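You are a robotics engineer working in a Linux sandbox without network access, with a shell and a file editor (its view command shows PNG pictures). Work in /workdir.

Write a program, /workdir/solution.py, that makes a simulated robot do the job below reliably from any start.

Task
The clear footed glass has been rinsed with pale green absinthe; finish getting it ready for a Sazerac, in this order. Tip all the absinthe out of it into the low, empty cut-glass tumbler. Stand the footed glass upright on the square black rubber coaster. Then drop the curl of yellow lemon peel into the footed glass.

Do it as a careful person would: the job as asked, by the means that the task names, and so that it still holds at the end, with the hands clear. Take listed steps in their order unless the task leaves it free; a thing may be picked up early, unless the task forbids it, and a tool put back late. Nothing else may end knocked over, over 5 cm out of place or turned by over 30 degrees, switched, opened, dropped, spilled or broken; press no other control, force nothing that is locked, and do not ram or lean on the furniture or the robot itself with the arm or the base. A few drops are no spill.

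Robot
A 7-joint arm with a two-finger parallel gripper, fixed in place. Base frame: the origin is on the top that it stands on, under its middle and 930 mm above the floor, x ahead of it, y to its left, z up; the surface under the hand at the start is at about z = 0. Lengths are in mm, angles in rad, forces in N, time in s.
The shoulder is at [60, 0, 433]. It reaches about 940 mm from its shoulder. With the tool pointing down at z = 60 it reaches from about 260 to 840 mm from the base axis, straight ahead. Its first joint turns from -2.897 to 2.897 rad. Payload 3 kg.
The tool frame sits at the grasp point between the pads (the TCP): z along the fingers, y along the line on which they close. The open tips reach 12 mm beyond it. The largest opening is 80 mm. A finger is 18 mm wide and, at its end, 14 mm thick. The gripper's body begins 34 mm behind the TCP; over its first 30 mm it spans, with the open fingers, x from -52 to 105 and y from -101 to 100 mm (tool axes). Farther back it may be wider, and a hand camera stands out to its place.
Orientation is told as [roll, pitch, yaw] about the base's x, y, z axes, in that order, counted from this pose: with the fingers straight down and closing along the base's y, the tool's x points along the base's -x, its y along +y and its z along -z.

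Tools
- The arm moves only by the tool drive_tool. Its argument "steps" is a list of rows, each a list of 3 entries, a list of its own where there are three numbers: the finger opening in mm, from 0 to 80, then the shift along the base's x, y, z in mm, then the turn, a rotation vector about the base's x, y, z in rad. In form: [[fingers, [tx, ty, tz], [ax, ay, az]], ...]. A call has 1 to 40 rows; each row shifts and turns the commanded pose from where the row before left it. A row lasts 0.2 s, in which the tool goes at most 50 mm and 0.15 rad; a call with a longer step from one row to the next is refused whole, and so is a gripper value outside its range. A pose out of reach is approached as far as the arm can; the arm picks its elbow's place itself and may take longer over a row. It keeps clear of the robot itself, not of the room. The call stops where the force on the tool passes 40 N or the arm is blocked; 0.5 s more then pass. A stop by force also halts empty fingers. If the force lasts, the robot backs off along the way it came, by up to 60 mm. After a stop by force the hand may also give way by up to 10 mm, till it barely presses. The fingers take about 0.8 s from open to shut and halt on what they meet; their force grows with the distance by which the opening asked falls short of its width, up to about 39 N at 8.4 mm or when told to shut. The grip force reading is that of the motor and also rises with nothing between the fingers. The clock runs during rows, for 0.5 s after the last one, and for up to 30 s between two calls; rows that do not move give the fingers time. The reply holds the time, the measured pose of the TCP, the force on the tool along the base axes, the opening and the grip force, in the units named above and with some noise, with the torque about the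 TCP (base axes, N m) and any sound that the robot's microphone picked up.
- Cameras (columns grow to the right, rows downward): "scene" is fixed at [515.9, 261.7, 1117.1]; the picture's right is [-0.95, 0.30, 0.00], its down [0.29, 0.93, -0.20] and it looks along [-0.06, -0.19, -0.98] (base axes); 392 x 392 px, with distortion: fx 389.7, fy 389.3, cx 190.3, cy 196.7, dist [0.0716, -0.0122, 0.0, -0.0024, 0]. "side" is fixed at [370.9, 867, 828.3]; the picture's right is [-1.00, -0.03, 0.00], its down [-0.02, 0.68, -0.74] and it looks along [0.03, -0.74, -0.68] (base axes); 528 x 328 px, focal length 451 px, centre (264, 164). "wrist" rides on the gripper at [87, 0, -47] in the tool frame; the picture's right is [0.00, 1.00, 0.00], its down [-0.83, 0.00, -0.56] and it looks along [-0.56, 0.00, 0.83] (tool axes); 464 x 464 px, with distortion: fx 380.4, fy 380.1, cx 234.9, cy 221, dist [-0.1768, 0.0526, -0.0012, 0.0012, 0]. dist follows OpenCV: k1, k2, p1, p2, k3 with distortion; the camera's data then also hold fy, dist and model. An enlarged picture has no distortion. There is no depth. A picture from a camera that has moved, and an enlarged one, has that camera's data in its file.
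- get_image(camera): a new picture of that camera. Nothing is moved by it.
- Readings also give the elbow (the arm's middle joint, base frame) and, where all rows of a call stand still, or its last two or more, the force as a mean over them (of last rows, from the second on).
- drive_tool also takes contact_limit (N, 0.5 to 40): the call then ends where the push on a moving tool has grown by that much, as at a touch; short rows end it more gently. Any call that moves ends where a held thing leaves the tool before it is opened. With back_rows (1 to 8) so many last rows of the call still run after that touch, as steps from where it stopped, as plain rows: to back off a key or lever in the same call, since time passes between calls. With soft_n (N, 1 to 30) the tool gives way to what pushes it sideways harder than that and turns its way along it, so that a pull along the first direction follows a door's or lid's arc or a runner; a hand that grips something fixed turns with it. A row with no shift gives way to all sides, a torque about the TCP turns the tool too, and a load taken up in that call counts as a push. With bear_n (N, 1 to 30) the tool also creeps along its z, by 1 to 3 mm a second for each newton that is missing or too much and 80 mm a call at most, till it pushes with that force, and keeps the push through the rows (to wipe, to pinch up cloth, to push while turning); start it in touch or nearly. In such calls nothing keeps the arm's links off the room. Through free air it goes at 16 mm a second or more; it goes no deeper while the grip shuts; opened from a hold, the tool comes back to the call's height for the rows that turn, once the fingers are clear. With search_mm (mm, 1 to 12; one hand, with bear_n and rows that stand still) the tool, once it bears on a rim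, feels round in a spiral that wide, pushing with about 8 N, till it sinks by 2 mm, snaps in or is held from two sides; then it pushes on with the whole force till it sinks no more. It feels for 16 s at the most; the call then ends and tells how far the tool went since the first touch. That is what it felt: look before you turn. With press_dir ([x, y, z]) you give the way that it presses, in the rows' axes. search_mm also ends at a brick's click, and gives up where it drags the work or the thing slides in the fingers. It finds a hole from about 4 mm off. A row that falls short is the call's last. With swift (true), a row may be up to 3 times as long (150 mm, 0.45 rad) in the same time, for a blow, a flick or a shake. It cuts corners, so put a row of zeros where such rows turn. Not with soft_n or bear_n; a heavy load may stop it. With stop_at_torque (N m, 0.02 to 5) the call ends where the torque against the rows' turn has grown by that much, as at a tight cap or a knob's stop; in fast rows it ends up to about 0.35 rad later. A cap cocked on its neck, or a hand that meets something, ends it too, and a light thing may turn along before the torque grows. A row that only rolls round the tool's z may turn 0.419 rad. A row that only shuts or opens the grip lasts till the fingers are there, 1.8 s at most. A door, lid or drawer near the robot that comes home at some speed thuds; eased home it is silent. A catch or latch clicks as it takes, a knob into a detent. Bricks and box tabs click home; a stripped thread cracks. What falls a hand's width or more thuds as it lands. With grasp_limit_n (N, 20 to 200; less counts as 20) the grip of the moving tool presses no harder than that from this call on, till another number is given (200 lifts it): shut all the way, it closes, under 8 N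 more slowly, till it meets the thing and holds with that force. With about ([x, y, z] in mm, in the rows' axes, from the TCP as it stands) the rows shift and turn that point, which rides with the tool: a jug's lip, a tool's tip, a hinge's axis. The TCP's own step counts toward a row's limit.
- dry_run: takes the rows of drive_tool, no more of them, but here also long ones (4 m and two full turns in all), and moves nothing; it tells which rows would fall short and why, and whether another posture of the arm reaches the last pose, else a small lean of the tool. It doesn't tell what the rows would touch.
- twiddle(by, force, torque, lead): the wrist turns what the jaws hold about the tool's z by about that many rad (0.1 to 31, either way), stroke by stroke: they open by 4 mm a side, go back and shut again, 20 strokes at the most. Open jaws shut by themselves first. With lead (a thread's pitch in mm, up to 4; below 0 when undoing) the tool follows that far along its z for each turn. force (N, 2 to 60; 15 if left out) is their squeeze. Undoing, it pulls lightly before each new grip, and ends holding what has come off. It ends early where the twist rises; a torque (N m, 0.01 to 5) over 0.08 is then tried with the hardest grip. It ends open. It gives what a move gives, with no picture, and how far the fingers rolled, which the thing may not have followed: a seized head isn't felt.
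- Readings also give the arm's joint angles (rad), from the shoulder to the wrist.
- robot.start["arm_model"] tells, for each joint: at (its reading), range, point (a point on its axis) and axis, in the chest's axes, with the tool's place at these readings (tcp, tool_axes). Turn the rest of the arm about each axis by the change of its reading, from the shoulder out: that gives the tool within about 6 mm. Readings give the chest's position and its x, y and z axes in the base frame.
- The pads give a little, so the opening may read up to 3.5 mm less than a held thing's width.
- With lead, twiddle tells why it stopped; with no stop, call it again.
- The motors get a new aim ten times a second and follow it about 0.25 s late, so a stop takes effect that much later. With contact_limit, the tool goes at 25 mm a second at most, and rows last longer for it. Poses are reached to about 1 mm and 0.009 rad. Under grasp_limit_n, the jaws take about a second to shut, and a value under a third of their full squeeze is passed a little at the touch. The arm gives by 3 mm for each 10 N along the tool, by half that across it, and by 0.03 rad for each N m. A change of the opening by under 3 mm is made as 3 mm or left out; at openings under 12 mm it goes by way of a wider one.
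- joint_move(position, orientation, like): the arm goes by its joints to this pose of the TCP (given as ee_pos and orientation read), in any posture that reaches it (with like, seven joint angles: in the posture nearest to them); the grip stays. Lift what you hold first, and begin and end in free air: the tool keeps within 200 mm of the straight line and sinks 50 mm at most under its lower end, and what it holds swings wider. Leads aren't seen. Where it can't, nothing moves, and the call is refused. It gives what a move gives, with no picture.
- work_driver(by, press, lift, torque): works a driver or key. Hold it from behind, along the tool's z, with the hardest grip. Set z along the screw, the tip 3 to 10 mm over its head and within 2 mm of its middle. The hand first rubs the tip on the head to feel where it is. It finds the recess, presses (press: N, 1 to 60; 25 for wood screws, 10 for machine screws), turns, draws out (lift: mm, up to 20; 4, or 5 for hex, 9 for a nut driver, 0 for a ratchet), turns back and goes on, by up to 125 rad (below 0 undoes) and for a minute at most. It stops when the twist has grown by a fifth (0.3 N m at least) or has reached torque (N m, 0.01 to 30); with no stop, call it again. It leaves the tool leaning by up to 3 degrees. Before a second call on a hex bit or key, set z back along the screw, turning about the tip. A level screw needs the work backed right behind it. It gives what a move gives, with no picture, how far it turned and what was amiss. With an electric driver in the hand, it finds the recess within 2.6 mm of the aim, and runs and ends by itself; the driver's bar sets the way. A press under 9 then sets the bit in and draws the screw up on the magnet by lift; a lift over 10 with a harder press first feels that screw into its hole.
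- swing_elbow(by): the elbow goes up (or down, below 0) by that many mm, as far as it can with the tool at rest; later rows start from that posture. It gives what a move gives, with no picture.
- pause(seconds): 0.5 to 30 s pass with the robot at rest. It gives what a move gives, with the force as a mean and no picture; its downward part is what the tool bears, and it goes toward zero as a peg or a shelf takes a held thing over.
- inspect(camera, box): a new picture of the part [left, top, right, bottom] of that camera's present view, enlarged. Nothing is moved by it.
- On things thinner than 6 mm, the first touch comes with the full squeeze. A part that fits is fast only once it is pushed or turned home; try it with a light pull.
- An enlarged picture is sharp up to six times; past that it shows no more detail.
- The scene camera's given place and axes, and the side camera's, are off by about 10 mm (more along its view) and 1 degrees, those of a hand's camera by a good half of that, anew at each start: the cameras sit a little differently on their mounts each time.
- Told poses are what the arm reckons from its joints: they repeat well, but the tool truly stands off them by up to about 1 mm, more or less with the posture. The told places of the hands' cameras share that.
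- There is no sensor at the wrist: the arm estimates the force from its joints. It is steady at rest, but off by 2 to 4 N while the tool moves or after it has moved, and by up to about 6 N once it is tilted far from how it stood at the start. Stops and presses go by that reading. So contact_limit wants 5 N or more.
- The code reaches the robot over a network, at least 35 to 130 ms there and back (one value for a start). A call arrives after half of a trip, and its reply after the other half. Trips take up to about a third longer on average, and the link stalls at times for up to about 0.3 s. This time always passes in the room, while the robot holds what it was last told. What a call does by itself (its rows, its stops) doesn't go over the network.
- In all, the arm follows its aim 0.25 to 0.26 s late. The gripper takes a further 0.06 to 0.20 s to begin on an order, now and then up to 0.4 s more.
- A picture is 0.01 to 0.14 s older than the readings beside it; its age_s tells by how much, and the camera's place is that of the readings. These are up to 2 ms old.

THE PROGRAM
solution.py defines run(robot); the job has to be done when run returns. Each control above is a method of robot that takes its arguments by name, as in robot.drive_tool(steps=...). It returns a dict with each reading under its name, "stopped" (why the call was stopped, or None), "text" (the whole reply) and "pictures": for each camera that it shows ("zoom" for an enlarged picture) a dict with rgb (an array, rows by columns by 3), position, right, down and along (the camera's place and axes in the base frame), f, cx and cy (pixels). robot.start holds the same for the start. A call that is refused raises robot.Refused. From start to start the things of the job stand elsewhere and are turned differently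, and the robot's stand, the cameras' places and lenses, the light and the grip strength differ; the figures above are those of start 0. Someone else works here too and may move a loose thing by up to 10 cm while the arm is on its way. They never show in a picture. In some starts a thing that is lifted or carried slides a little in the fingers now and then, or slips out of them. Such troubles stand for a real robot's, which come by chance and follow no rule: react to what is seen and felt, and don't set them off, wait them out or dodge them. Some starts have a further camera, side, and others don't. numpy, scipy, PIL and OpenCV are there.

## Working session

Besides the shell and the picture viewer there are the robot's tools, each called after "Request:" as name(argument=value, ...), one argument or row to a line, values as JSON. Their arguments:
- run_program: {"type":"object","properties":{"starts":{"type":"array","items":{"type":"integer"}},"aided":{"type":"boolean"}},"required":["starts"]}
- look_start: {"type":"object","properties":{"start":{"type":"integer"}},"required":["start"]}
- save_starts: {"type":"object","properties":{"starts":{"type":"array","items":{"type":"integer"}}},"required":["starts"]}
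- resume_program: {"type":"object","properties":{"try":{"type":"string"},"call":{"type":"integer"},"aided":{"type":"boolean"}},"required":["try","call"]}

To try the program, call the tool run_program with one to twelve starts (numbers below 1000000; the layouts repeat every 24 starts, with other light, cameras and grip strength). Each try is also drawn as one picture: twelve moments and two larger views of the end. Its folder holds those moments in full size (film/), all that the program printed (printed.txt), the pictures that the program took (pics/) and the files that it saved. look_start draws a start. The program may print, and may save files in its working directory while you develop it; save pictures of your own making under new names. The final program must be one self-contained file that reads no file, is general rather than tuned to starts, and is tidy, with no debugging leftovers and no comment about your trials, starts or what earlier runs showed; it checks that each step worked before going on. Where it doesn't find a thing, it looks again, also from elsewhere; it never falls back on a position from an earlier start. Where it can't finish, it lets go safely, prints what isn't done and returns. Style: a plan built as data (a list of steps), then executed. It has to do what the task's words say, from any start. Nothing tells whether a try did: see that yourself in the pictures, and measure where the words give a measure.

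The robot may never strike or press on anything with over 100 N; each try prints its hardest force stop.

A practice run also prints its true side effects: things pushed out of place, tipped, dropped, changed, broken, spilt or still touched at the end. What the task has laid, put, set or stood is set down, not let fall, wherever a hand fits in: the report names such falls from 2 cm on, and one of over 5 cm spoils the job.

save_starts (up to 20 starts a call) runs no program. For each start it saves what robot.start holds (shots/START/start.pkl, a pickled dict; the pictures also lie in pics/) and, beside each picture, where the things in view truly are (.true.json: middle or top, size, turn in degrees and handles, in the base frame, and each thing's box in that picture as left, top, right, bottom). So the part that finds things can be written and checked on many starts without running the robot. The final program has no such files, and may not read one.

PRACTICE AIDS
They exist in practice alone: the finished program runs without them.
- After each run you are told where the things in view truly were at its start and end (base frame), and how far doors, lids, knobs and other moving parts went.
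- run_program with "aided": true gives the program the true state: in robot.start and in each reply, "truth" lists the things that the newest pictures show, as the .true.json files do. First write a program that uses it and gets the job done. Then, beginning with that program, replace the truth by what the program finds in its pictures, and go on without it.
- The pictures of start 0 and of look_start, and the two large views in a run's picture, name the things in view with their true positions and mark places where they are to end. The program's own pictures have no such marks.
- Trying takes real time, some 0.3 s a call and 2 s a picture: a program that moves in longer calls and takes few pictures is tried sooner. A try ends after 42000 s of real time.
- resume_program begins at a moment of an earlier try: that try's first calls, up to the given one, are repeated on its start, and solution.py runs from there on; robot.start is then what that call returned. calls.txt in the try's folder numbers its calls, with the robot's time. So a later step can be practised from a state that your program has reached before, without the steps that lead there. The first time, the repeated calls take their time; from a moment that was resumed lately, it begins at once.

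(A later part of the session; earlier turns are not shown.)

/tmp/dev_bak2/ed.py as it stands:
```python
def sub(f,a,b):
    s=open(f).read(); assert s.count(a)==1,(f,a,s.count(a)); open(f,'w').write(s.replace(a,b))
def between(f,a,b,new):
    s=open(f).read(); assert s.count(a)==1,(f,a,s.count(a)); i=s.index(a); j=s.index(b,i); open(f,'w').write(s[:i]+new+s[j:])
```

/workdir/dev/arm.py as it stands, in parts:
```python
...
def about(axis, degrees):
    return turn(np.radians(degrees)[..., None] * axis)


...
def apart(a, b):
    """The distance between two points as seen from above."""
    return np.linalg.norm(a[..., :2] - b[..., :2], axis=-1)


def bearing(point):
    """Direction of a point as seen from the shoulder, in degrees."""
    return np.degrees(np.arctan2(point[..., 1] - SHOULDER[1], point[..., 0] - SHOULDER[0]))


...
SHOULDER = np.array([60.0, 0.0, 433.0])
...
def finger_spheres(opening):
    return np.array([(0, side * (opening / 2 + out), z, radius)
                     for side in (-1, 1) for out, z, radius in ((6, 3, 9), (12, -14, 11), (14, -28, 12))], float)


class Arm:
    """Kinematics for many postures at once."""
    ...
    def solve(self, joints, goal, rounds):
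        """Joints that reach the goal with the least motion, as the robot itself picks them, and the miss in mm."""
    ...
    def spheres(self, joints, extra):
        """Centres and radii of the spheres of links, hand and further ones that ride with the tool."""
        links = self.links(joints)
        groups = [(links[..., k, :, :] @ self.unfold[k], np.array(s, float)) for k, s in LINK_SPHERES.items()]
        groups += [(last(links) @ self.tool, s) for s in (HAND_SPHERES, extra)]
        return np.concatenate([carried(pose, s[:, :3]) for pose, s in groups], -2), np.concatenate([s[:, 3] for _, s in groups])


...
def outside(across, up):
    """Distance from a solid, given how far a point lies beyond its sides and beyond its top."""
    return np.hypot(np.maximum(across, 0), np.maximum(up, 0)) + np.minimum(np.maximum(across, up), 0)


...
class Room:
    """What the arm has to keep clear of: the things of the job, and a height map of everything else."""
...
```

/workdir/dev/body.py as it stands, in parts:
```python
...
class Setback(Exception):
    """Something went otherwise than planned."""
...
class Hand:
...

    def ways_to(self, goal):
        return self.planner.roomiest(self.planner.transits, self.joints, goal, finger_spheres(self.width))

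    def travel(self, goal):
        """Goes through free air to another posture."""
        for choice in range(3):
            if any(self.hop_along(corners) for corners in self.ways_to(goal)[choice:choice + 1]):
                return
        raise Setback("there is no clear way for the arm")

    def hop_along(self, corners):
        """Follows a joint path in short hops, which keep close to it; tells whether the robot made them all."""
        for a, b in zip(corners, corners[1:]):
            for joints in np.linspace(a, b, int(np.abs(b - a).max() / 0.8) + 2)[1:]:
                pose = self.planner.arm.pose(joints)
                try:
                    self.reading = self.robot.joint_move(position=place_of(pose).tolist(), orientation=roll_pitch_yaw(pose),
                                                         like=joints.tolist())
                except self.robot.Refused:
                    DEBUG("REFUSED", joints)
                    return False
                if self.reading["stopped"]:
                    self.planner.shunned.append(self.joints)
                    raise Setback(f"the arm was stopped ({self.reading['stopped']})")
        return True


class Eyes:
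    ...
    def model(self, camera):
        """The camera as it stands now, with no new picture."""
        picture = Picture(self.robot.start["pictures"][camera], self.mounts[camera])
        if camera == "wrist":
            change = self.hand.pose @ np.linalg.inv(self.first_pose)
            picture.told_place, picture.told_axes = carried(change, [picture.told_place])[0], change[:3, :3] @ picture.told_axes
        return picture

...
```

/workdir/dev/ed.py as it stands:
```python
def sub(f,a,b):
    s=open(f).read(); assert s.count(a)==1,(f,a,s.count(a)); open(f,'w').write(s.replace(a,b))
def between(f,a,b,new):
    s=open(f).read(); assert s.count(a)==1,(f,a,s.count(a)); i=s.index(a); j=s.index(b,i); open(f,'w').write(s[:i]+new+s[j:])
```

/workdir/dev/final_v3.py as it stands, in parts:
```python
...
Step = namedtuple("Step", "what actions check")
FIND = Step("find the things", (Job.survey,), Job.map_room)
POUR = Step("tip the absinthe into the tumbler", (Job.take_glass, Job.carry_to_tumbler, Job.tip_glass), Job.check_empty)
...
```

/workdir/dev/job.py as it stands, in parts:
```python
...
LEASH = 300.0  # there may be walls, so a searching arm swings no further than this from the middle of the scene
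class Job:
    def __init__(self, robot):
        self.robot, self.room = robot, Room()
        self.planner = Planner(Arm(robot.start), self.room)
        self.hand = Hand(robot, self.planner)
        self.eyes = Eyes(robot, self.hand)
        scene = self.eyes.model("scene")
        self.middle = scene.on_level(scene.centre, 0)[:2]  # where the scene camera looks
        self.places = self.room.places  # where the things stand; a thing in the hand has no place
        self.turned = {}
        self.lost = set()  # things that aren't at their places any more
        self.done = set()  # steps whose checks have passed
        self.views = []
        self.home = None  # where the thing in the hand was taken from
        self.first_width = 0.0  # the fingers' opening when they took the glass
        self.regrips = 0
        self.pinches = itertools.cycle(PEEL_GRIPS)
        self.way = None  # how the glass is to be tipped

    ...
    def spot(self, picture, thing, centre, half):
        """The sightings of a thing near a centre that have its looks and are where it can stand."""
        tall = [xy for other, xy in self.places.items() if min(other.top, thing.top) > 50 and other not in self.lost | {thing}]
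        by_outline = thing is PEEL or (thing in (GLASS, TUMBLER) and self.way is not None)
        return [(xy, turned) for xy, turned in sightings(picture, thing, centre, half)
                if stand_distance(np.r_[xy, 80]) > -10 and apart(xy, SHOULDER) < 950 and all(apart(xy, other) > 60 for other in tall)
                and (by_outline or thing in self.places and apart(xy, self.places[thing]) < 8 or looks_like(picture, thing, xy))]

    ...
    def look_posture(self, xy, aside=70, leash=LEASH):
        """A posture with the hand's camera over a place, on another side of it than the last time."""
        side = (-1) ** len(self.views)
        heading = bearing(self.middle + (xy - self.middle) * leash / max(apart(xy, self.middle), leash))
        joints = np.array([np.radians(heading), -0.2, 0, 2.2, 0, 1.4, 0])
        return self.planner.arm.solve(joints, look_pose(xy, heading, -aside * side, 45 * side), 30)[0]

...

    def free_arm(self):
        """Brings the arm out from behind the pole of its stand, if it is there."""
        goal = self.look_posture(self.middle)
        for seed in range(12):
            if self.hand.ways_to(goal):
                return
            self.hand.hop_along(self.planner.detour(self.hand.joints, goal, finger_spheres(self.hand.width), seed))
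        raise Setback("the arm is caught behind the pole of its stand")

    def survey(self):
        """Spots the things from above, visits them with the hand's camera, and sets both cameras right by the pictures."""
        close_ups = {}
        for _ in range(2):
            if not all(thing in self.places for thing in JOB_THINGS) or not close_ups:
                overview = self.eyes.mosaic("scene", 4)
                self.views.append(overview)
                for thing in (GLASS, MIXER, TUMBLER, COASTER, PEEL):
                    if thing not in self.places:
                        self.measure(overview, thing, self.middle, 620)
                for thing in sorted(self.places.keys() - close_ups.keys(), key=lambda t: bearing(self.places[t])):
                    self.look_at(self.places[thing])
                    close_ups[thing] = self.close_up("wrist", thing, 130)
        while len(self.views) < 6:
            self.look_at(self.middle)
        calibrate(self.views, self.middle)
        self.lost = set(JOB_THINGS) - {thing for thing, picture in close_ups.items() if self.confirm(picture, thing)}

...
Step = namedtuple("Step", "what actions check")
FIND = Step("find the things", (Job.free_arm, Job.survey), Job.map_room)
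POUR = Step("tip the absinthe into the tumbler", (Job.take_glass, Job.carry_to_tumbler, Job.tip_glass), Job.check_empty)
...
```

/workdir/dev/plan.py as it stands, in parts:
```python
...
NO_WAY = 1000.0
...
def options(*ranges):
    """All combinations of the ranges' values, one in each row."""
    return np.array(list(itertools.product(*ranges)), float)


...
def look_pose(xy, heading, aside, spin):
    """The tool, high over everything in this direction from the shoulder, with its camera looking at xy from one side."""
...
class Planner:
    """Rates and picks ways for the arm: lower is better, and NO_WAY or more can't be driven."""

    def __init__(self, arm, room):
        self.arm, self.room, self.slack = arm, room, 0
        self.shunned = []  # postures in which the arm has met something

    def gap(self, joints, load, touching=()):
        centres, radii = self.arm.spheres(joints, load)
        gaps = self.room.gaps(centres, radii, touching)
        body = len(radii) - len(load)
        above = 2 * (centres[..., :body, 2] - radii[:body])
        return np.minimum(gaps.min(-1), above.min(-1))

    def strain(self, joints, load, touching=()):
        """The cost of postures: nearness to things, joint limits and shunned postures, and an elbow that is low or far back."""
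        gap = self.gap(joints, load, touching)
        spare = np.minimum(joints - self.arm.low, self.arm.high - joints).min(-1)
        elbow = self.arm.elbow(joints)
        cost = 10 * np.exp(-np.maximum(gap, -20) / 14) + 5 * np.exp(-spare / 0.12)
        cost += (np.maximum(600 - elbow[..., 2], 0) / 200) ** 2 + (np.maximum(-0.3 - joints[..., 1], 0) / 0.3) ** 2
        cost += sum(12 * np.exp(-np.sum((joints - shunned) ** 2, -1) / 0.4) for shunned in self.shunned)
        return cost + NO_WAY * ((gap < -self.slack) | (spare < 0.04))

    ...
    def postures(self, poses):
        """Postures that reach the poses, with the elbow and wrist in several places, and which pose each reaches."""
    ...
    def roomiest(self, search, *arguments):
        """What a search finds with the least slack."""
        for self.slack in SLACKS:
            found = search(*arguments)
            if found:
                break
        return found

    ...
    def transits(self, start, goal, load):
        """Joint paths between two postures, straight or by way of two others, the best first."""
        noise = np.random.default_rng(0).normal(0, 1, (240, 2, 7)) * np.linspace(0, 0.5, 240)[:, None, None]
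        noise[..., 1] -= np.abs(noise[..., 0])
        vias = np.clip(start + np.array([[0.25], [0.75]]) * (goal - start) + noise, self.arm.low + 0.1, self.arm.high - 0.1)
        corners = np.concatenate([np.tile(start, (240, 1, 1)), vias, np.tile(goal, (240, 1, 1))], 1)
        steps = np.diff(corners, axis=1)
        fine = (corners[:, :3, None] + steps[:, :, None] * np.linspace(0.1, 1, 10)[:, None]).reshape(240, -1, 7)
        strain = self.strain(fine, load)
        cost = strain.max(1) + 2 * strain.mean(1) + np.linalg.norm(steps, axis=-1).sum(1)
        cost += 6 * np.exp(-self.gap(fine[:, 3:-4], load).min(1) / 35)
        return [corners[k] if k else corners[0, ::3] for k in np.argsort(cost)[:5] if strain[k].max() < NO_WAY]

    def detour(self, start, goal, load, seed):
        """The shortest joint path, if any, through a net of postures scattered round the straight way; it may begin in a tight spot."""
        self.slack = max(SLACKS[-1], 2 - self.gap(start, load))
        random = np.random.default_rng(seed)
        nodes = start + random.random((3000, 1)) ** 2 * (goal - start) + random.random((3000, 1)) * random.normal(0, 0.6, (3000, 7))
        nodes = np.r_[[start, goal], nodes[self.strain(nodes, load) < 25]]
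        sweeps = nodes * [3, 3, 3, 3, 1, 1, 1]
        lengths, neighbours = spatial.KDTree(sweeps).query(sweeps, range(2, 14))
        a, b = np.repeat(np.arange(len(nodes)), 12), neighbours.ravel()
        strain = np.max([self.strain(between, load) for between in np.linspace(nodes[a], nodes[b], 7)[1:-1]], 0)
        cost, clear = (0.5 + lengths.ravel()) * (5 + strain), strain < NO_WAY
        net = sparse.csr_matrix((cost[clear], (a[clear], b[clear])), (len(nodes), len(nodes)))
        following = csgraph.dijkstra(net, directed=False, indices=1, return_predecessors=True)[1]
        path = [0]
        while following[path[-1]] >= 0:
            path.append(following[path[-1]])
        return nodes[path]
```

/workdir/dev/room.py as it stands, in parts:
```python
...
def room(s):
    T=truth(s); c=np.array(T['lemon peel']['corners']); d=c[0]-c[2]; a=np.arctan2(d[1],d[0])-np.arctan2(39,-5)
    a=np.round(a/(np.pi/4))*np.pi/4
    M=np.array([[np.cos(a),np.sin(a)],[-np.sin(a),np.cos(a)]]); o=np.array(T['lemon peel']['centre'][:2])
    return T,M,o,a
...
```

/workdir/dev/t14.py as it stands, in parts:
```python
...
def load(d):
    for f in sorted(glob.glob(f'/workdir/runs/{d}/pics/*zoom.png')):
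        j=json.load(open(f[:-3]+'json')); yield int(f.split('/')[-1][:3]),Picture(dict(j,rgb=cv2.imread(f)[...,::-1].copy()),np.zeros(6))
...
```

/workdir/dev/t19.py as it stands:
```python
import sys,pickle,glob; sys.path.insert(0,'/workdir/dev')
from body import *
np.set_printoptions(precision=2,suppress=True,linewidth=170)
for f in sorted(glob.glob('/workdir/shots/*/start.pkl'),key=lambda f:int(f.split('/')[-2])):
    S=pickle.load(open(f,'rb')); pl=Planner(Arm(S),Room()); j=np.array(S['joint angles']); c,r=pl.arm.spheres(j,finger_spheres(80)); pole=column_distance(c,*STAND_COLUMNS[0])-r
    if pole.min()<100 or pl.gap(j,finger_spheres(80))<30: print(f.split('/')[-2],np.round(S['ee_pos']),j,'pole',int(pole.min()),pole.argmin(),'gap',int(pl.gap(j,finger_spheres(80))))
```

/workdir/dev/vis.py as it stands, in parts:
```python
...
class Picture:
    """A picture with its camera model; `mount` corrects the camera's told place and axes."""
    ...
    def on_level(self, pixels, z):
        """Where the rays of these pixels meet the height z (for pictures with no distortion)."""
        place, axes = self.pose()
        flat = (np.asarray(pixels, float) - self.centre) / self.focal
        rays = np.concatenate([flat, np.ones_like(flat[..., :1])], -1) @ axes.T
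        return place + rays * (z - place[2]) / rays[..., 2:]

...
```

```bash
cd /workdir; cat > dev/t21.py <<'E'
import sys,pickle; sys.path.insert(0,'/workdir/dev')
from body import *
np.set_printoptions(precision=2,suppress=True,linewidth=190)
for s in sys.argv[1:]:
    D=pickle.load(open(f'/workdir/runs/{s}/d.pkl','rb')); pl=Planner(Arm(D['calls'][0]),Room()); print(s)
    n=0
    for i,c in enumerate(D['calls']):
        if c['name']=='joint_move' and (c['stopped'] or n<1) and n<4:
            j=np.array(c['joint angles']); p,r=pl.arm.spheres(j,finger_spheres(80)); k=np.argmin(p[:,1]-r); n+=bool(c['stopped'])
            print(i,c['who'][0][:8],j,np.array(c['args']['like'])-j if c['stopped'] else '','elbow',np.round(c['elbow']),'ymin',k,p[k].round(),(c['stopped'] or '')[20:50],c['text'].split('leant')[-1][:50] if 'leant' in c['text'] else '')
E
python3 dev/t21.py 028_start72004 028_start2644 028_start2692; python3 - <<'E'
import cv2,numpy as np
ims=[]
for f in ['shots/2404/pics/000_side.png','shots/2428/pics/000_side.png','shots/2644/pics/000_side.png','shots/2692/pics/000_side.png']:
    im=cv2.imread('/workdir/'+f); ims.append(cv2.resize((255*(im/255)**.75).astype(np.uint8),(740,460),interpolation=cv2.INTER_CUBIC))
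cv2.imwrite('/workdir/pics/m.png',np.vstack([np.hstack(ims[:2]),np.hstack(ims[2:])]))
E
```

```text
028_start72004
1 free_arm [ 1.21 -0.57  0.94  2.37  0.48  1.15  1.81]  elbow [-48. -97. 726.] ymin 1 [ -83. -118.  705.]  
2 free_arm [ 1.26 -0.53  0.92  2.35  0.48  1.16  1.65]  elbow [-38. -91. 731.] ymin 1 [ -72. -114.  712.]  
3 free_arm [ 1.33 -0.49  0.82  2.21  0.38  1.07  1.5 ]  elbow [-23. -83. 738.] ymin 0 [  34. -106.  636.]  
4 free_arm [ 1.53 -0.46  0.89  2.13  0.33  1.02  1.49]  elbow [ -8. -92. 739.] ymin 1 [ -36. -123.  723.]  
5 free_arm [ 1.63 -0.46  0.91  2.04  0.15  0.89  1.02]  elbow [   1. -100.  738.] ymin 1 [ -23. -134.  722.]  
6 free_arm [ 1.82 -0.42  0.76  1.81  0.26  1.28  0.98]  elbow [ 23. -87. 746.] ymin 1 [   0. -123.  732.]  
7 free_arm [ 2.05 -0.55  0.65  1.73  0.54  1.31  1.04] [-0.13 -0.06  0.05 -0.01  0.12  0.05 -0.06] elbow [  65. -118.  737.] ymin 1 [  46. -156.  722.] (upper arm on something outsid  on something, up to 20 N
chest position: [-0.0, -
25 survey [ 2.09 -0.6   0.63  1.67  0.54  1.28  1.02] [ 0.31 -0.43 -0.39 -0.41  0.27 -0.32 -0.1 ] elbow [  78. -131.  732.] ymin 1 [  59. -168.  716.] (upper arm on something outsid  on something, up to 72 N
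chest position: [0.1, 0.
43 survey [ 2.13 -0.58  0.61  1.68  0.51  1.26  1.03] [ 0.31 -0.47 -0.38 -0.47  0.1  -0.31 -0.36] elbow [  82. -125.  734.] ymin 1 [  64. -163.  719.] (upper arm on something outsid  on something, up to 48 N
chest position: [-0.1, -
61 survey [ 2.09 -0.6   0.58  1.67  0.56  1.29  1.  ] [ 0.17 -0.5  -0.49 -0.07 -0.18 -0.15 -0.29] elbow [  81. -128.  733.] ymin 1 [  61. -165.  718.]  the commanded pose is now the  on something, up to 17 N
chest position: [-0.0, -
028_start2644
1 free_arm [ 1.13 -0.58  0.93  2.3   0.5   1.16  1.69]  elbow [-57. -92. 724.] ymin 0 [   6. -114.  625.]  
2 free_arm [ 1.17 -0.59  1.04  2.2   0.48  1.09  1.74]  elbow [ -61. -101.  719.] ymin 1 [ -92. -124.  697.]  
3 free_arm [ 1.25 -0.56  1.08  2.03  0.15  0.71  1.25]  elbow [ -52. -104.  722.] ymin 1 [ -81. -131.  700.]  
4 free_arm [ 1.33 -0.4   0.99  1.76  0.52  1.11  1.39]  elbow [-27. -63. 741.] ymin 1 [-57. -93. 726.]  
5 free_arm [ 1.47 -0.61  0.72  1.52  0.66  0.95  1.38]  elbow [  -7. -124.  728.] ymin 1 [ -41. -147.  709.]  
6 free_arm [ 1.54 -0.82  0.53  1.66  0.84  0.95  1.33] [ 0.18 -0.08 -0.13  0.09 -0.05 -0.05  0.04] elbow [  13. -182.  700.] ymin 1 [ -24. -199.  681.] (forearm on something outside)  on something, up to 114 N
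chest position: [0.1, -
25 survey [ 1.4  -1.01  0.24  1.18  0.47  1.35  1.23] [ 0.01  0.25 -0.37  0.16 -0.26  0.15 -0.01] elbow [   2. -219.  669.] ymin 3 [ -24. -281.  783.]  the commanded pose is now the  on something, up to 42 N
chest position: [0.1, -0
43 survey [ 1.32 -0.89  0.08  1.13  0.36  1.26  1.13] [-0.02  0.25 -0.26 -0.08 -0.38 -0.19 -0.13] elbow [   6. -185.  697.] ymin 3 [ -13. -237.  818.]  the commanded pose is now the  on something, up to 79 N
chest position: [0.1, -0
61 survey [ 1.24 -0.78 -0.04  1.09  0.3   1.21  1.08] [-0.01  0.24 -0.27 -0.08 -0.36 -0.21 -0.02] elbow [  10. -155.  716.] ymin 3 [  -4. -200.  840.] (forearm on something outside)  on something, up to 94 N
chest position: [0.1, -0
028_start2692
1 free_arm [ 1.21 -0.58  1.02  2.45  0.56  1.09  1.79]  elbow [ -54. -104.  721.] ymin 1 [ -86. -127.  699.]  
2 free_arm [ 1.2  -0.55  1.04  2.39  0.53  1.1   1.78]  elbow [-53. -96. 724.] ymin 1 [ -85. -121.  703.]  
3 free_arm [ 1.26 -0.48  1.06  2.38  0.46  1.19  1.77]  elbow [-42. -85. 731.] ymin 1 [ -72. -113.  712.]  
4 free_arm [ 1.44 -0.34  1.06  2.38  0.46  1.09  1.6 ]  elbow [-20. -56. 745.] ymin 1 [-45. -91. 731.]  
5 free_arm [ 1.54 -0.52  0.95  2.26  0.4   0.95  1.52]  elbow [ -10. -113.  731.] ymin 1 [ -35. -146.  712.]  
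6 free_arm [ 1.84 -0.48  0.78  1.97  0.29  1.23  1.03]  elbow [  29. -107.  740.] ymin 1 [   8. -144.  724.]  
7 free_arm [ 1.8  -0.57  0.7   1.9   0.47  1.05  1.2 ] [ 0.   -0.3  -0.2  -0.02  0.39 -0.32  0.28] elbow [  35. -128.  733.] ymin 1 [  10. -161.  716.] (upper arm on something outsid  on something, up to 62 N
chest position: [0.0, 0.
25 survey [ 1.84 -0.57  0.69  1.82  0.44  1.02  1.21] [ 0.27 -0.45 -0.41 -0.47  0.33 -0.17 -0.17] elbow [  40. -126.  734.] ymin 1 [  15. -160.  717.] (upper arm on something outsid  on something, up to 63 N
chest position: [0.0, 0.
43 survey [ 1.88 -0.56  0.68  1.76  0.39  0.98  1.19] [ 0.27 -0.45 -0.41 -0.47  0.21 -0.15 -0.44] elbow [  45. -125.  734.] ymin 1 [  21. -159.  718.] (upper arm on something outsid  on something, up to 56 N
chest position: [0.0, 0.
61 survey [ 2.03 -0.55  0.6   1.75  0.24  0.97  1.25] [-0.03 -0.51 -0.45 -0.1   0.04 -0.03 -0.4 ] elbow [  66. -117.  738.] ymin 1 [  44. -154.  723.]  the commanded pose is now the  on something, up to 54 N
chest position: [0.0, 0.
```

View /workdir/pics/m.png

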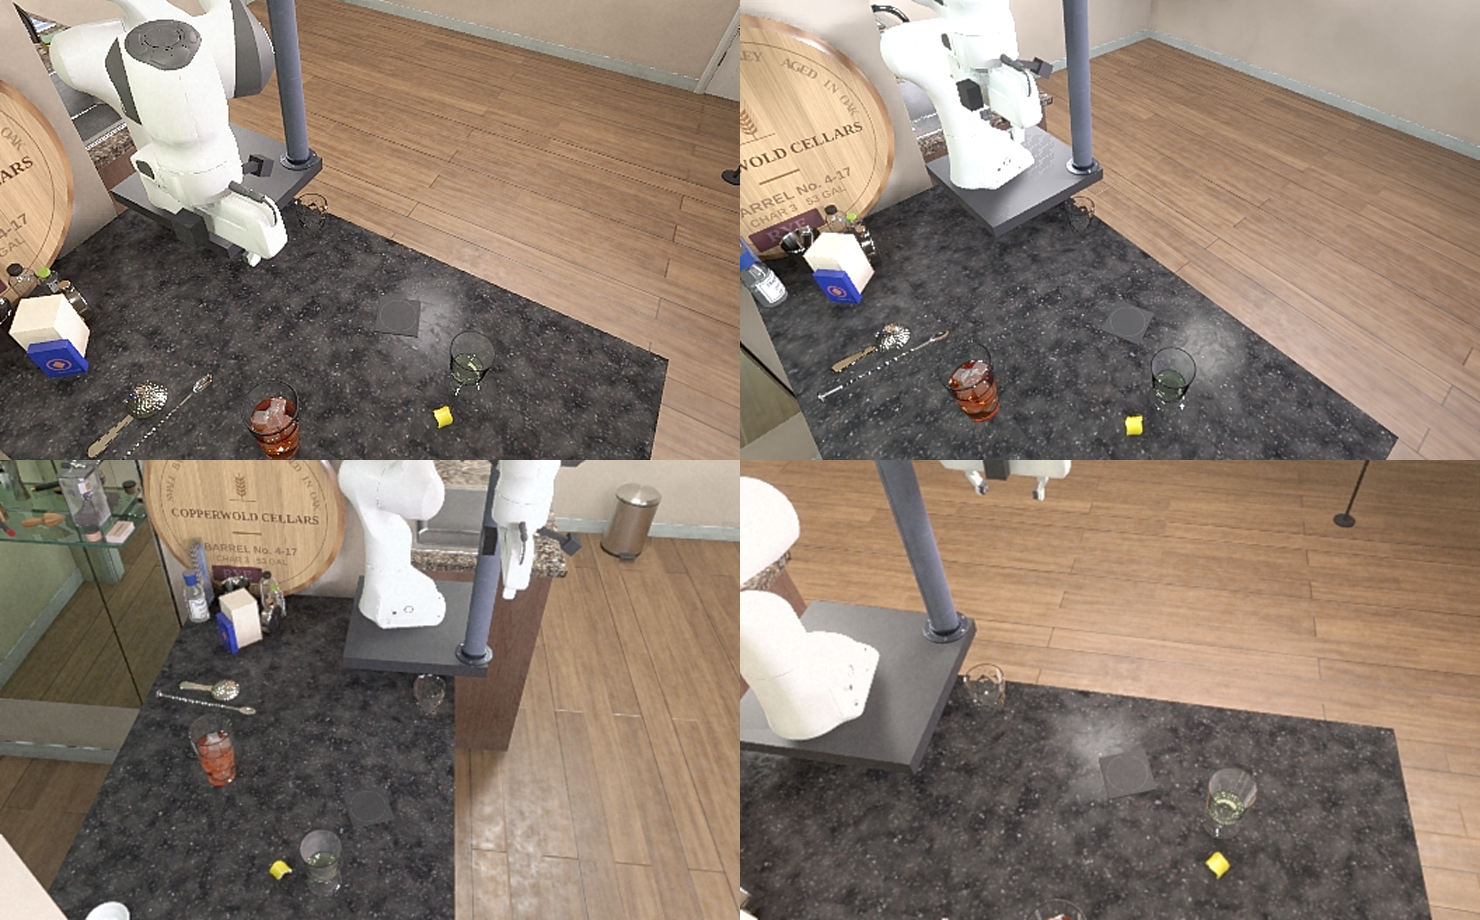

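```bash
cd /workdir; cat > dev/t22.py <<'E'
"""Per layout: nearest approach to the two walls, and the furthest reach behind the shoulder."""
import sys,pickle,glob; sys.path.insert(0,'/workdir/dev')
from room import room
from body import *
out={}
for f in sorted(glob.glob('/workdir/runs/'+sys.argv[1]+'/d.pkl')):
    s=int(f.split('start')[1].split('/')[0]); T,M,o,a=room(s%24); D=pickle.load(open(f,'rb')); C=D['calls']; arm=Arm(C[0])
    P=Picture(C[0]['pictures']['scene'],np.zeros(6)); mid=P.on_level(P.centre,0); u=(mid-SHOULDER)*[1,1,0]; u/=np.linalg.norm(u)
    J=[(c['joint angles'],(c['who'] or ['start'])[0]) for c in C if 'joint angles' in c and c['name'] in('start','joint_move','drive_tool')]
    c,r=arm.spheres(np.array([j for j,_ in J]),finger_spheres(80)); q=(c[...,:2]-o)@M.T
    w1=(outside(q[...,0]+344,65-q[...,1])-r).min(1); w2=(outside(931-q[...,0],-150-q[...,1])-r).min(1); back=(r-(c-SHOULDER)@u).max(1)
    out.setdefault(s%24,[]).append((w1.min(),w2.min(),back[1:].max(),back[0],J[w2.argmin()][1][:8],J[1+back[1:].argmax()][1][:8],s))
for k in sorted(out):
    v=out[k]; a=min(v,key=lambda x:x[1]); b=max(v,key=lambda x:x[2]); print(k,len(v),'w1',int(min(x[0] for x in v)),'w2',int(a[1]),a[4],a[6],'back',int(b[2]),b[5],'start',int(max(x[3] for x in v)))
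E
python3 dev/t22.py '0[12][0-7]*'
```

```text
Traceback (most recent call last):
  File "/workdir/dev/t22.py", line 12, in <module>
    out.setdefault(s%24,[]).append((w1.min(),w2.min(),back[1:].max(),back[0],J[w2.argmin()][1][:8],J[1+back[1:].argmax()][1][:8],s))
                                                      ~~~~~~~~~~~~^^
ValueError: zero-size array to reduction operation maximum which has no identity
```

```bash
cd /workdir && sed -i "s/^    c,r=arm.spheres(np.array(\[j/    if len(J)<3: continue\n&/" dev/t22.py && python3 dev/t22.py '0[12][0-7]*'
```

```text
0 2 w1 133 w2 224 carry_to 0 back 152 survey start 144
1 2 w1 210 w2 226 survey 1009 back 158 survey start 129
2 2 w1 237 w2 60 survey 2 back 145 survey start 100
3 2 w1 256 w2 96 start 3 back 160 survey start 167
4 1 w1 349 w2 46 start 4 back 128 survey start 148
5 1 w1 271 w2 74 start 5 back 171 survey start 169
6 2 w1 76 w2 467 check_em 1014 back 185 survey start 183
7 2 w1 -3 w2 355 tip_glas 240007 back 187 map_room start 110
8 3 w1 257 w2 91 survey 8 back 160 survey start 114
9 2 w1 186 w2 358 survey 9 back 162 survey start 161
10 2 w1 178 w2 251 carry_to 10 back 155 survey start 116
11 3 w1 153 w2 274 tip_glas 11 back 182 survey start 170
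12 1 w1 144 w2 308 tip_glas 12 back 161 survey start 194
13 1 w1 255 w2 123 start 13 back 153 survey start 171
14 4 w1 109 w2 348 tip_glas 14 back 183 survey start 153
15 1 w1 152 w2 411 survey 15 back 168 survey start 135
16 2 w1 164 w2 429 survey 16 back 171 survey start 143
17 1 w1 185 w2 317 tip_glas 17 back 148 survey start 114
18 2 w1 84 w2 496 tip_glas 18 back 157 survey start 143
19 3 w1 109 w2 404 tip_glas 43 back 171 survey start 112
20 2 w1 103 w2 274 stand_gl 44 back 233 take_pee start 137
21 3 w1 141 w2 247 tip_glas 21 back 154 survey start 116
22 2 w1 109 w2 367 check_em 46 back 176 survey start 136
23 2 w1 258 w2 127 survey 23 back 160 survey start 89
```

```bash
cd /workdir/dev && python3 - <<'E'
from ed import *
sub('plan.py','''    def __init__(self, arm, room):
        self.arm, self.room, self.slack = arm, room, 0
''','''    def __init__(self, arm, room, front):
        self.arm, self.room, self.slack = arm, room, 0
        self.ahead = about(Z, bearing(front))[:3, 0]
''')
sub('plan.py','''    def strain(self''','''    def behind(self, joints):
        """How far the arm reaches behind its shoulder, where no camera shows the room."""
        centres, radii = self.arm.spheres(joints, finger_spheres(80))
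        return np.max(radii - (centres - SHOULDER) @ self.ahead, -1)

    def strain(self''')
sub('plan.py','''        strain = self.strain(fine, load)
''','''        too_far_back = self.behind(fine) > max(self.behind(start), self.behind(goal), 170) + 10 + 2 * self.slack
        strain = self.strain(fine, load) + NO_WAY * too_far_back
''')
sub('plan.py','''        nodes = start + random.random((3000, 1)) ** 2 * (goal - start) + random.random((3000, 1)) * random.normal(0, 0.6, (3000, 7))
        nodes = np.r_[[start, goal], nodes[self.strain(nodes, load) < 25]]
''','''        nodes = start + random.random((9000, 1)) ** 2 * (goal - start) + random.random((9000, 1)) * random.normal(0, 0.7, (9000, 7))
        nodes = np.r_[[start, goal], nodes[(self.strain(nodes, load) < 25) & (self.behind(nodes) < max(self.behind(start), 150) + 5)]]
''')
sub('job.py','''        self.robot, self.room = robot, Room()
        self.planner = Planner(Arm(robot.start), self.room)
''','''        self.robot, self.room = robot, Room()
        scene = Picture(robot.start["pictures"]["scene"], np.zeros(6))
        self.middle = scene.on_level(scene.centre, 0)[:2]  # where the scene camera looks
        self.planner = Planner(Arm(robot.start), self.room, self.middle)
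''')
sub('job.py','''        scene = self.eyes.model("scene")
        self.middle = scene.on_level(scene.centre, 0)[:2]  # where the scene camera looks
''','')
E
sed -i 's/,Room())/,Room(),np.array([400.,0]))/g' t12.py t16.py t19.py t21.py
cat > t20.py <<'E'
import sys,pickle,glob,time; sys.path.insert(0,'/workdir/dev')
from job import *
np.set_printoptions(precision=2,suppress=True,linewidth=170)
class R: pass
for s in (72004,2644,2692,2476,2524,2764,4,2740,2668):
    S=pickle.load(open(f'/workdir/shots/{s}/start.pkl','rb')) if s!=72004 else pickle.load(open('/workdir/runs/023_start72004/d.pkl','rb'))['calls'][0]
    r=R(); r.start=S; J=Job(r); pl=J.planner; j=J.hand.joints; g=J.look_posture(J.middle); F=finger_spheres(80)
    w=J.hand.ways_to(g); print(s,'transits',len(w),pl.slack,'behind',pl.behind(j).round(),pl.behind(g).round(),bearing(J.middle).round())
    for seed in range(0 if w else 4):
        t=time.time(); p=pl.detour(j,g,F,seed)
        if len(p)<2: print('   none',time.time()-t); continue
        f=np.concatenate([np.linspace(a,b,10) for a,b in zip(p,p[1:])]); c,r=pl.arm.spheres(f,F); w2=(outside(50-c[...,0],c[...,1]+200)-r).min()
        print('   ',len(p),f'{time.time()-t:.1f}s','gap',pl.gap(f,F).min().round(),'wall',w2.round(),'lo',(c-r[:,None]).min((0,1)).round(),'hi',(c+r[:,None]).max((0,1)).round())
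E
python3 t20.py
```

```text
72004 transits 0 16 behind 150.0 75.0 110.0
    19 2.6s gap -24.0 wall 31.0 lo [-598. -200.  354.] hi [ 388.  727. 1403.]
   none 2.6722216606140137
   none 2.5851705074310303
    16 2.8s gap -24.0 wall 31.0 lo [-664. -214.  354.] hi [ 390.  615. 1359.]
2644 transits 0 16 behind 156.0 141.0 106.0
    14 2.0s gap -38.0 wall 30.0 lo [-585. -183.  350.] hi [ 224.  623. 1408.]
    16 2.2s gap -38.0 wall 32.0 lo [-645. -200.  350.] hi [ 308.  572. 1377.]
    16 1.9s gap -57.0 wall 32.0 lo [-423. -223.  350.] hi [ 384.  556. 1155.]
    16 2.1s gap -38.0 wall 30.0 lo [-714. -191.  350.] hi [ 357.  532. 1340.]
2692 transits 0 16 behind 190.0 138.0 89.0
    16 2.5s gap -8.0 wall 17.0 lo [-591. -187.  346.] hi [ 201.  526. 1406.]
    17 2.8s gap -30.0 wall 16.0 lo [-606. -191.  348.] hi [ 403.  558. 1378.]
   none 2.8876421451568604
    16 2.6s gap -8.0 wall 27.0 lo [-707. -190.  348.] hi [ 418.  543. 1334.]
2476 transits 5 0 behind -37.0 133.0 94.0
2524 transits 3 0 behind 8.0 119.0 106.0
2764 transits 0 16 behind 20.0 151.0 119.0
   none 2.5622408390045166
   none 2.26381254196167
   none 2.5448009967803955
   none 2.2482550144195557
4 transits 0 16 behind 148.0 144.0 111.0
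    13 2.4s gap -31.0 wall 47.0 lo [-196. -153.  352.] hi [197. 553. 847.]
    13 2.3s gap -31.0 wall 47.0 lo [-196. -153.  352.] hi [185. 538. 853.]
    12 2.4s gap -31.0 wall 40.0 lo [-196. -160.  350.] hi [195. 516. 847.]
    12 2.2s gap -31.0 wall 45.0 lo [-196. -155.  347.] hi [186. 538. 850.]
2740 transits 5 0 behind 101.0 25.0 94.0
2668 transits 5 0 behind 118.0 57.0 101.0
```

```bash
cd /workdir/dev && python3 - <<'E'
from ed import *
between('job.py','    def look_posture(','    def look_at','''    def look_posture(self, xy, aside=70, leash=LEASH):
        """A roomy posture with the hand's camera over a place, on another side of it than the last time."""
        side, swings = (-1) ** len(self.views), np.arange(-40, 41, 8)
        headings = bearing(self.middle + (xy - self.middle) * leash / max(apart(xy, self.middle), leash)) + swings
        poses = np.array([look_pose(xy, heading, -aside * side, 45 * side) for heading in headings])
        joints = self.planner.arm.solve(options(np.radians(headings), [-0.2], [0], [2.2], [0], [1.4], [0]), poses, 30)[0]
        return joints[np.argmin(self.planner.strain(joints, finger_spheres(80)) + np.abs(swings) / 8)]

''')
E
python3 t20.py
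```

```text
72004 transits 0 16 behind 150.0 75.0 110.0
    19 2.5s gap -24.0 wall 31.0 lo [-598. -200.  354.] hi [ 388.  727. 1403.]
   none 2.522641897201538
   none 2.6868109703063965
    16 2.5s gap -24.0 wall 31.0 lo [-664. -214.  354.] hi [ 390.  615. 1359.]
2644 transits 0 16 behind 156.0 143.0 106.0
    14 2.5s gap -38.0 wall 30.0 lo [-571. -186.  351.] hi [ 195.  626. 1408.]
    17 2.4s gap -38.0 wall 31.0 lo [-644. -196.  351.] hi [ 177.  604. 1377.]
   none 2.475834369659424
    16 2.5s gap -38.0 wall 30.0 lo [-723. -180.  351.] hi [ 388.  536. 1342.]
2692 transits 0 16 behind 190.0 138.0 89.0
    16 2.7s gap -8.0 wall 17.0 lo [-591. -187.  346.] hi [ 201.  526. 1406.]
    17 2.9s gap -30.0 wall 16.0 lo [-606. -191.  348.] hi [ 403.  558. 1378.]
   none 2.687840700149536
    16 2.6s gap -8.0 wall 27.0 lo [-707. -190.  348.] hi [ 418.  543. 1334.]
2476 transits 5 0 behind -37.0 133.0 94.0
2524 transits 3 0 behind 8.0 119.0 106.0
2764 transits 2 8 behind 20.0 149.0 119.0
4 transits 3 8 behind 148.0 146.0 111.0
2740 transits 5 0 behind 101.0 25.0 94.0
2668 transits 5 0 behind 118.0 57.0 101.0
```

```bash
cd /workdir/dev && python3 - <<'E'
from ed import *
between('job.py','    def free_arm(','    def survey','')
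sub('job.py','(Job.free_arm, Job.survey)','(Job.survey,)')
between('body.py','    def ways_to(','    def hop_along','''    def travel(self, goal):
        """Goes through free air to another posture."""
        planner, load = self.planner, finger_spheres(self.width)
        for choice in range(8):
            ways = planner.roomiest(planner.transits, self.joints, goal, load)[choice:]
            if not ways and planner.room.field is None:
                ways = planner.detours(self.joints, goal, load, choice)
            if ways and self.hop_along(ways[0]):
                return
        raise Setback("there is no clear way for the arm")

''')
sub('plan.py','''    def detour(self, start, goal, load, seed):
        """The shortest joint path, if any, through a net of postures scattered round the straight way; it may begin in a tight spot."""''',
'''    def detours(self, start, goal, load, seed):
        """For an arm that starts round the pole of its stand: the shortest joint path, if any, through a net of scattered postures."""''')
sub('plan.py','        return nodes[path]\n','        return [nodes[path]] if path[-1] == 1 else []\n')
E
cd ..
```

```text
(no output)
```

Request:
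run_program(
  starts=[72004,2644,2692,2764,2524],
  aided=true,
)

```text
start 72004: the program ran to its end; ended at 240 s after 168 calls; force stops 0; side effects: none; picture: runs/029_start72004/film.png
truly, at the start (base frame, mm): footed glass middle [117.0, 736.0, 58.0], turned 112.0 degrees; cut-glass tumbler middle [-63.0, 274.0, 42.0], turned 52.0 degrees; rubber coaster middle [51.0, 564.0, 2.0], turned -68.0 degrees; lemon peel middle [200.0, 731.0, 13.0]
truly, at the end (base frame, mm): footed glass middle [50.0, 565.0, 62.0], turned -177.0 degrees; cut-glass tumbler middle [-63.0, 274.0, 42.0], turned 52.0 degrees; rubber coaster middle [51.0, 564.0, 2.0], turned -68.0 degrees; lemon peel middle [44.0, 563.0, 53.0]; ice cube middle [357.0, 504.0, 91.0], turned -155.0 degrees; ice cube middle [376.0, 512.0, 105.0], turned -52.0 degrees
truly, parts that move: atomiser button slides from 0 (shut) to 4 (open) mm: -0 at the start, -0 to -0 on the way, -0 at the end
 'drop the lemon peel into the footed glass': the lemon peel clings to a finger.
 'drop the lemon peel into the footed glass': the lemon peel has slipped out of the fingers.

start 2644: the program ran to its end; ended at 197 s after 131 calls; force stops 0; side effects: none; picture: runs/029_start2644/film.png
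truly, at the start (base frame, mm): footed glass middle [117.0, 736.0, 58.0], turned 112.0 degrees; cut-glass tumbler middle [-63.0, 274.0, 42.0], turned 52.0 degrees; rubber coaster middle [51.0, 564.0, 2.0], turned -68.0 degrees; lemon peel middle [200.0, 731.0, 13.0]
truly, at the end (base frame, mm): footed glass middle [48.0, 558.0, 62.0], turned -173.0 degrees; cut-glass tumbler middle [-63.0, 274.0, 42.0], turned 52.0 degrees; rubber coaster middle [51.0, 564.0, 2.0], turned -68.0 degrees; lemon peel middle [48.0, 566.0, 58.0]; ice cube middle [357.0, 504.0, 91.0], turned -155.0 degrees; ice cube middle [376.0, 512.0, 105.0], turned -52.0 degrees; ice cube middle [386.0, 493.0, 90.0], turned -63.0 degrees; mixing glass middle [377.0, 513.0, 75.0], turned -90.0 degrees
truly, parts that move: atomiser button slides from 0 (shut) to 4 (open) mm: -0 at the start, -0 to -0 on the way, -0 at the end

start 2692: the program ran to its end; ended at 215 s after 132 calls; force stops 0; side effects: none; picture: runs/029_start2692/film.png
truly, at the start (base frame, mm): footed glass middle [117.0, 736.0, 58.0], turned 112.0 degrees; cut-glass tumbler middle [-63.0, 274.0, 42.0], turned 52.0 degrees; rubber coaster middle [51.0, 564.0, 2.0], turned -68.0 degrees; lemon peel middle [200.0, 731.0, 13.0]
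truly, at the end (base frame, mm): footed glass middle [49.0, 565.0, 62.0], turned -170.0 degrees; cut-glass tumbler middle [-63.0, 274.0, 42.0], turned 52.0 degrees; rubber coaster middle [51.0, 564.0, 2.0], turned -68.0 degrees; lemon peel middle [53.0, 563.0, 58.0]; ice cube middle [357.0, 504.0, 91.0], turned -155.0 degrees; ice cube middle [376.0, 512.0, 105.0], turned -52.0 degrees; ice cube middle [386.0, 493.0, 90.0], turned -63.0 degrees; mixing glass middle [377.0, 513.0, 75.0], turned -90.0 degrees
truly, parts that move: atomiser button slides from 0 (shut) to 4 (open) mm: -0 at the start, -0 to -0 on the way, -0 at the end

start 2764: the program ran to its end; ended at 284 s after 264 calls; force stops 0; side effects: none; picture: runs/029_start2764/film.png
truly, at the start (base frame, mm): footed glass middle [117.0, 736.0, 58.0], turned 112.0 degrees; cut-glass tumbler middle [-63.0, 274.0, 42.0], turned 52.0 degrees; rubber coaster middle [51.0, 564.0, 2.0], turned -68.0 degrees; lemon peel middle [200.0, 731.0, 13.0]
truly, at the end (base frame, mm): footed glass middle [49.0, 565.0, 62.0], turned -171.0 degrees; cut-glass tumbler middle [-63.0, 274.0, 42.0], turned 52.0 degrees; rubber coaster middle [51.0, 564.0, 2.0], turned -68.0 degrees; lemon peel middle [40.0, 561.0, 58.0]; ice cube middle [357.0, 504.0, 91.0], turned -155.0 degrees; ice cube middle [376.0, 512.0, 105.0], turned -52.0 degrees
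truly, parts that move: gift box lid turns from 0 (shut) to 170 (open) degrees: -0 at the start, -0 to -0 on the way, -0 at the end; atomiser button slides from 0 (shut) to 4 (open) mm: -0 at the start, -0 to -0 on the way, -0 at the end
 'drop the lemon peel into the footed glass': the lemon peel clings to a finger.
 'drop the lemon peel into the footed glass': the lemon peel has slipped out of the fingers.

start 2524: the program ran to its end; ended at 236 s after 203 calls; force stops 0; side effects: none; picture: runs/029_start2524/film.png
truly, at the start (base frame, mm): footed glass middle [117.0, 736.0, 58.0], turned 112.0 degrees; cut-glass tumbler middle [-63.0, 274.0, 42.0], turned 52.0 degrees; rubber coaster middle [51.0, 564.0, 2.0], turned -68.0 degrees; lemon peel middle [200.0, 731.0, 13.0]
truly, at the end (base frame, mm): footed glass middle [51.0, 564.0, 62.0], turned -168.0 degrees; cut-glass tumbler middle [-63.0, 274.0, 42.0], turned 52.0 degrees; rubber coaster middle [51.0, 564.0, 2.0], turned -68.0 degrees; lemon peel middle [39.0, 565.0, 54.0]; ice cube middle [357.0, 504.0, 91.0], turned -155.0 degrees; ice cube middle [376.0, 512.0, 105.0], turned -52.0 degrees; ice cube middle [386.0, 493.0, 90.0], turned -63.0 degrees; mixing glass middle [377.0, 513.0, 75.0], turned -90.0 degrees
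truly, parts that move: top left bar cupboard drawer slides from 0 (shut) to 455 (open) mm: 0 at the start, 0 to 0 on the way, 0 at the end; second left bar cupboard drawer slides from 0 (shut) to 455 (open) mm: 0 at the start, 0 to 0 on the way, 0 at the end; atomiser button slides from 0 (shut) to 4 (open) mm: -0 at the start, -0 to -0 on the way, -0 at the end; right bar cupboard drawer slides from 0 (shut) to 455 (open) mm: 0 at the start, 0 to 0 on the way, 0 at the end
 'drop the lemon peel into the footed glass': the lemon peel isn't in the footed glass.
```

```bash
cd /workdir; for s in 72004 2764 2524; do echo == $s; grep -n "HELD\|GARNISH\|Setback\|drop_peel.*P=" runs/029_start$s/log.txt | cut -c1-150 | head -24 | tr '\n' ';'; echo; done; python3 - <<'E'
import pickle,cv2,numpy as np
rows=[]
for s in (72004,2764,2524):
    D=pickle.load(open(f'/workdir/runs/029_start{s}/d.pkl','rb')); ims=[]
    for i,c in enumerate(D['calls']):
        if c['who'] and (c['who'][0]=='drop_peel' and c['name']=='get_image' or c['who'][0]=='check_garnish' and c['name']=='inspect'):
            for k,p in c['pictures'].items():
                im=cv2.resize((255*(p['rgb']/255)**.8).astype(np.uint8),(250,250),interpolation=cv2.INTER_AREA); cv2.putText(im,f"{s} {i} {c['who'][0][:9]}",(3,14),0,.45,(0,255,255)); ims.append(im)
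    rows.append(np.hstack((ims+[ims[0]*0]*6)[:6]))
cv2.imwrite('/workdir/pics/m.png',np.vstack(rows)[...,::-1])
E
```

```text
== 72004
95:HELD 209.00000000000003;97:108 joint_move drop_peel 185.2 [165.0, 693.0, 176.0] 12.2 0.1 [1.9, -1.6, -0.6]   P=[166, 691, 177, 0];98:109 joint_move drop_peel 186.6 [130.0, 658.0, 197.0] 12.2 0.2 [-1.2, -0.7, -0.3]   P=[130, 656, 199, 0];99:110 joint_move drop_peel 188.0 [90.0, 618.0, 222.0] 12.2 0.4 [0.8, -0.3, 2.5]   P=[90, 615, 224, 0];100:111 joint_move drop_peel 189.3 [50.0, 566.0, 240.0] 12.2 0.3 [2.3, 0.1, -1.2]   P=[49, 564, 241, 0];102:113 drive_tool drop_peel 194.3 [51.0, 567.0, 137.0] 12.2 0.1 [1.6, 0.2, 0.4]   P=[50, 565, 139, 0];103:HELD 263.40000000000003;104:115 drive_tool drop_peel 195.8 [51.0, 567.0, 137.0] 52.2 0.0 [1.7, 0.2, 0.4]   P=[44, 563, 53, 0];105:HELD 0.0;107:HELD 46.52000000000001;109:Setback in the step 'drop the lemon peel into the footed glass': the lemon peel clings to a finger.;110:HELD 39.00000000000001;115:HELD 0.0;116:Setback in the step 'drop the lemon peel into the footed glass': the lemon peel has slipped out of the fingers.;117:HELD 0.0;134:GARNISH 0.23882086167800454 0.9964328180737217;
== 2764
109:HELD 170.84000000000003;111:183 joint_move drop_peel 221.3 [182.0, 699.0, 196.0] 11.5 0.3 [-1.2, -0.5, 1.8]   P=[183, 697, 197, 0];112:184 joint_move drop_peel 222.7 [146.0, 670.0, 221.0] 11.5 0.1 [0.5, -0.4, -0.5]   P=[147, 667, 222, 0];113:185 joint_move drop_peel 224.1 [106.0, 637.0, 250.0] 11.5 0.2 [1.0, 0.5, 0.5]   P=[106, 634, 250, 0];114:186 joint_move drop_peel 225.5 [50.0, 567.0, 239.0] 11.5 0.2 [-1.6, -0.2, -0.1]   P=[49, 564, 239, 0];116:188 drive_tool drop_peel 230.6 [49.0, 568.0, 139.0] 11.5 0.3 [-0.1, 0.2, 0.6]   P=[49, 566, 140, 0];117:HELD 234.48000000000005;118:190 drive_tool drop_peel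 232.0 [49.0, 568.0, 139.0] 51.7 0.1 [-0.6, -1.2, 0.4]   P=[40, 561, 58, 0];119:HELD 0.0;121:HELD 126.48000000000005;123:Setback in the step 'drop the lemon peel into the footed glass': the lemon peel clings to a finger.;124:HELD 60.52000000000001;129:HELD 0.0;130:Setback in the step 'drop the lemon peel into the footed glass': the lemon peel has slipped out of the fingers.;131:HELD 0.0;151:GARNISH 0.05904761904761905 0.20332936979785968;
== 2524
88:HELD 249.08000000000004;90:99 joint_move drop_peel 159.4 [182.0, 698.0, 198.0] 12.2 0.2 [-0.2, 0.3, 0.0]   P=[183, 696, 200, 0];91:100 joint_move drop_peel 160.8 [146.0, 669.0, 223.0] 12.2 0.6 [0.0, -0.1, 0.8]   P=[146, 666, 225, 0];92:101 joint_move drop_peel 162.3 [106.0, 635.0, 251.0] 12.2 0.2 [-0.6, 0.2, 0.9]   P=[105, 633, 253, 0];93:102 joint_move drop_peel 163.8 [50.0, 564.0, 240.0] 12.2 0.1 [0.1, 1.0, 0.6]   P=[49, 562, 242, 0];95:104 drive_tool drop_peel 168.8 [52.0, 566.0, 139.0] 12.2 0.4 [0.7, 0.0, 1.6]   P=[50, 563, 141, 0];96:HELD 254.84000000000006;97:106 drive_tool drop_peel 170.0 [52.0, 566.0, 139.0] 52.0 0.0 [0.7, 0.1, 1.6]   P=[39, 565, 54, 0];98:HELD 0.0;100:HELD 0.0;105:GARNISH 0.014965986394557823 0.03210463733650416;111:GARNISH 0.0 0.014268727705112961;115:GARNISH 0.0 0.04756242568370987;116:Setback in the step 'drop the lemon peel into the footed glass': the lemon peel isn't in the footed glass.;140:GARNISH 0.0 0.019024970273483946;146:GARNISH 0.016598639455782313 0.06420927467300833;
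```

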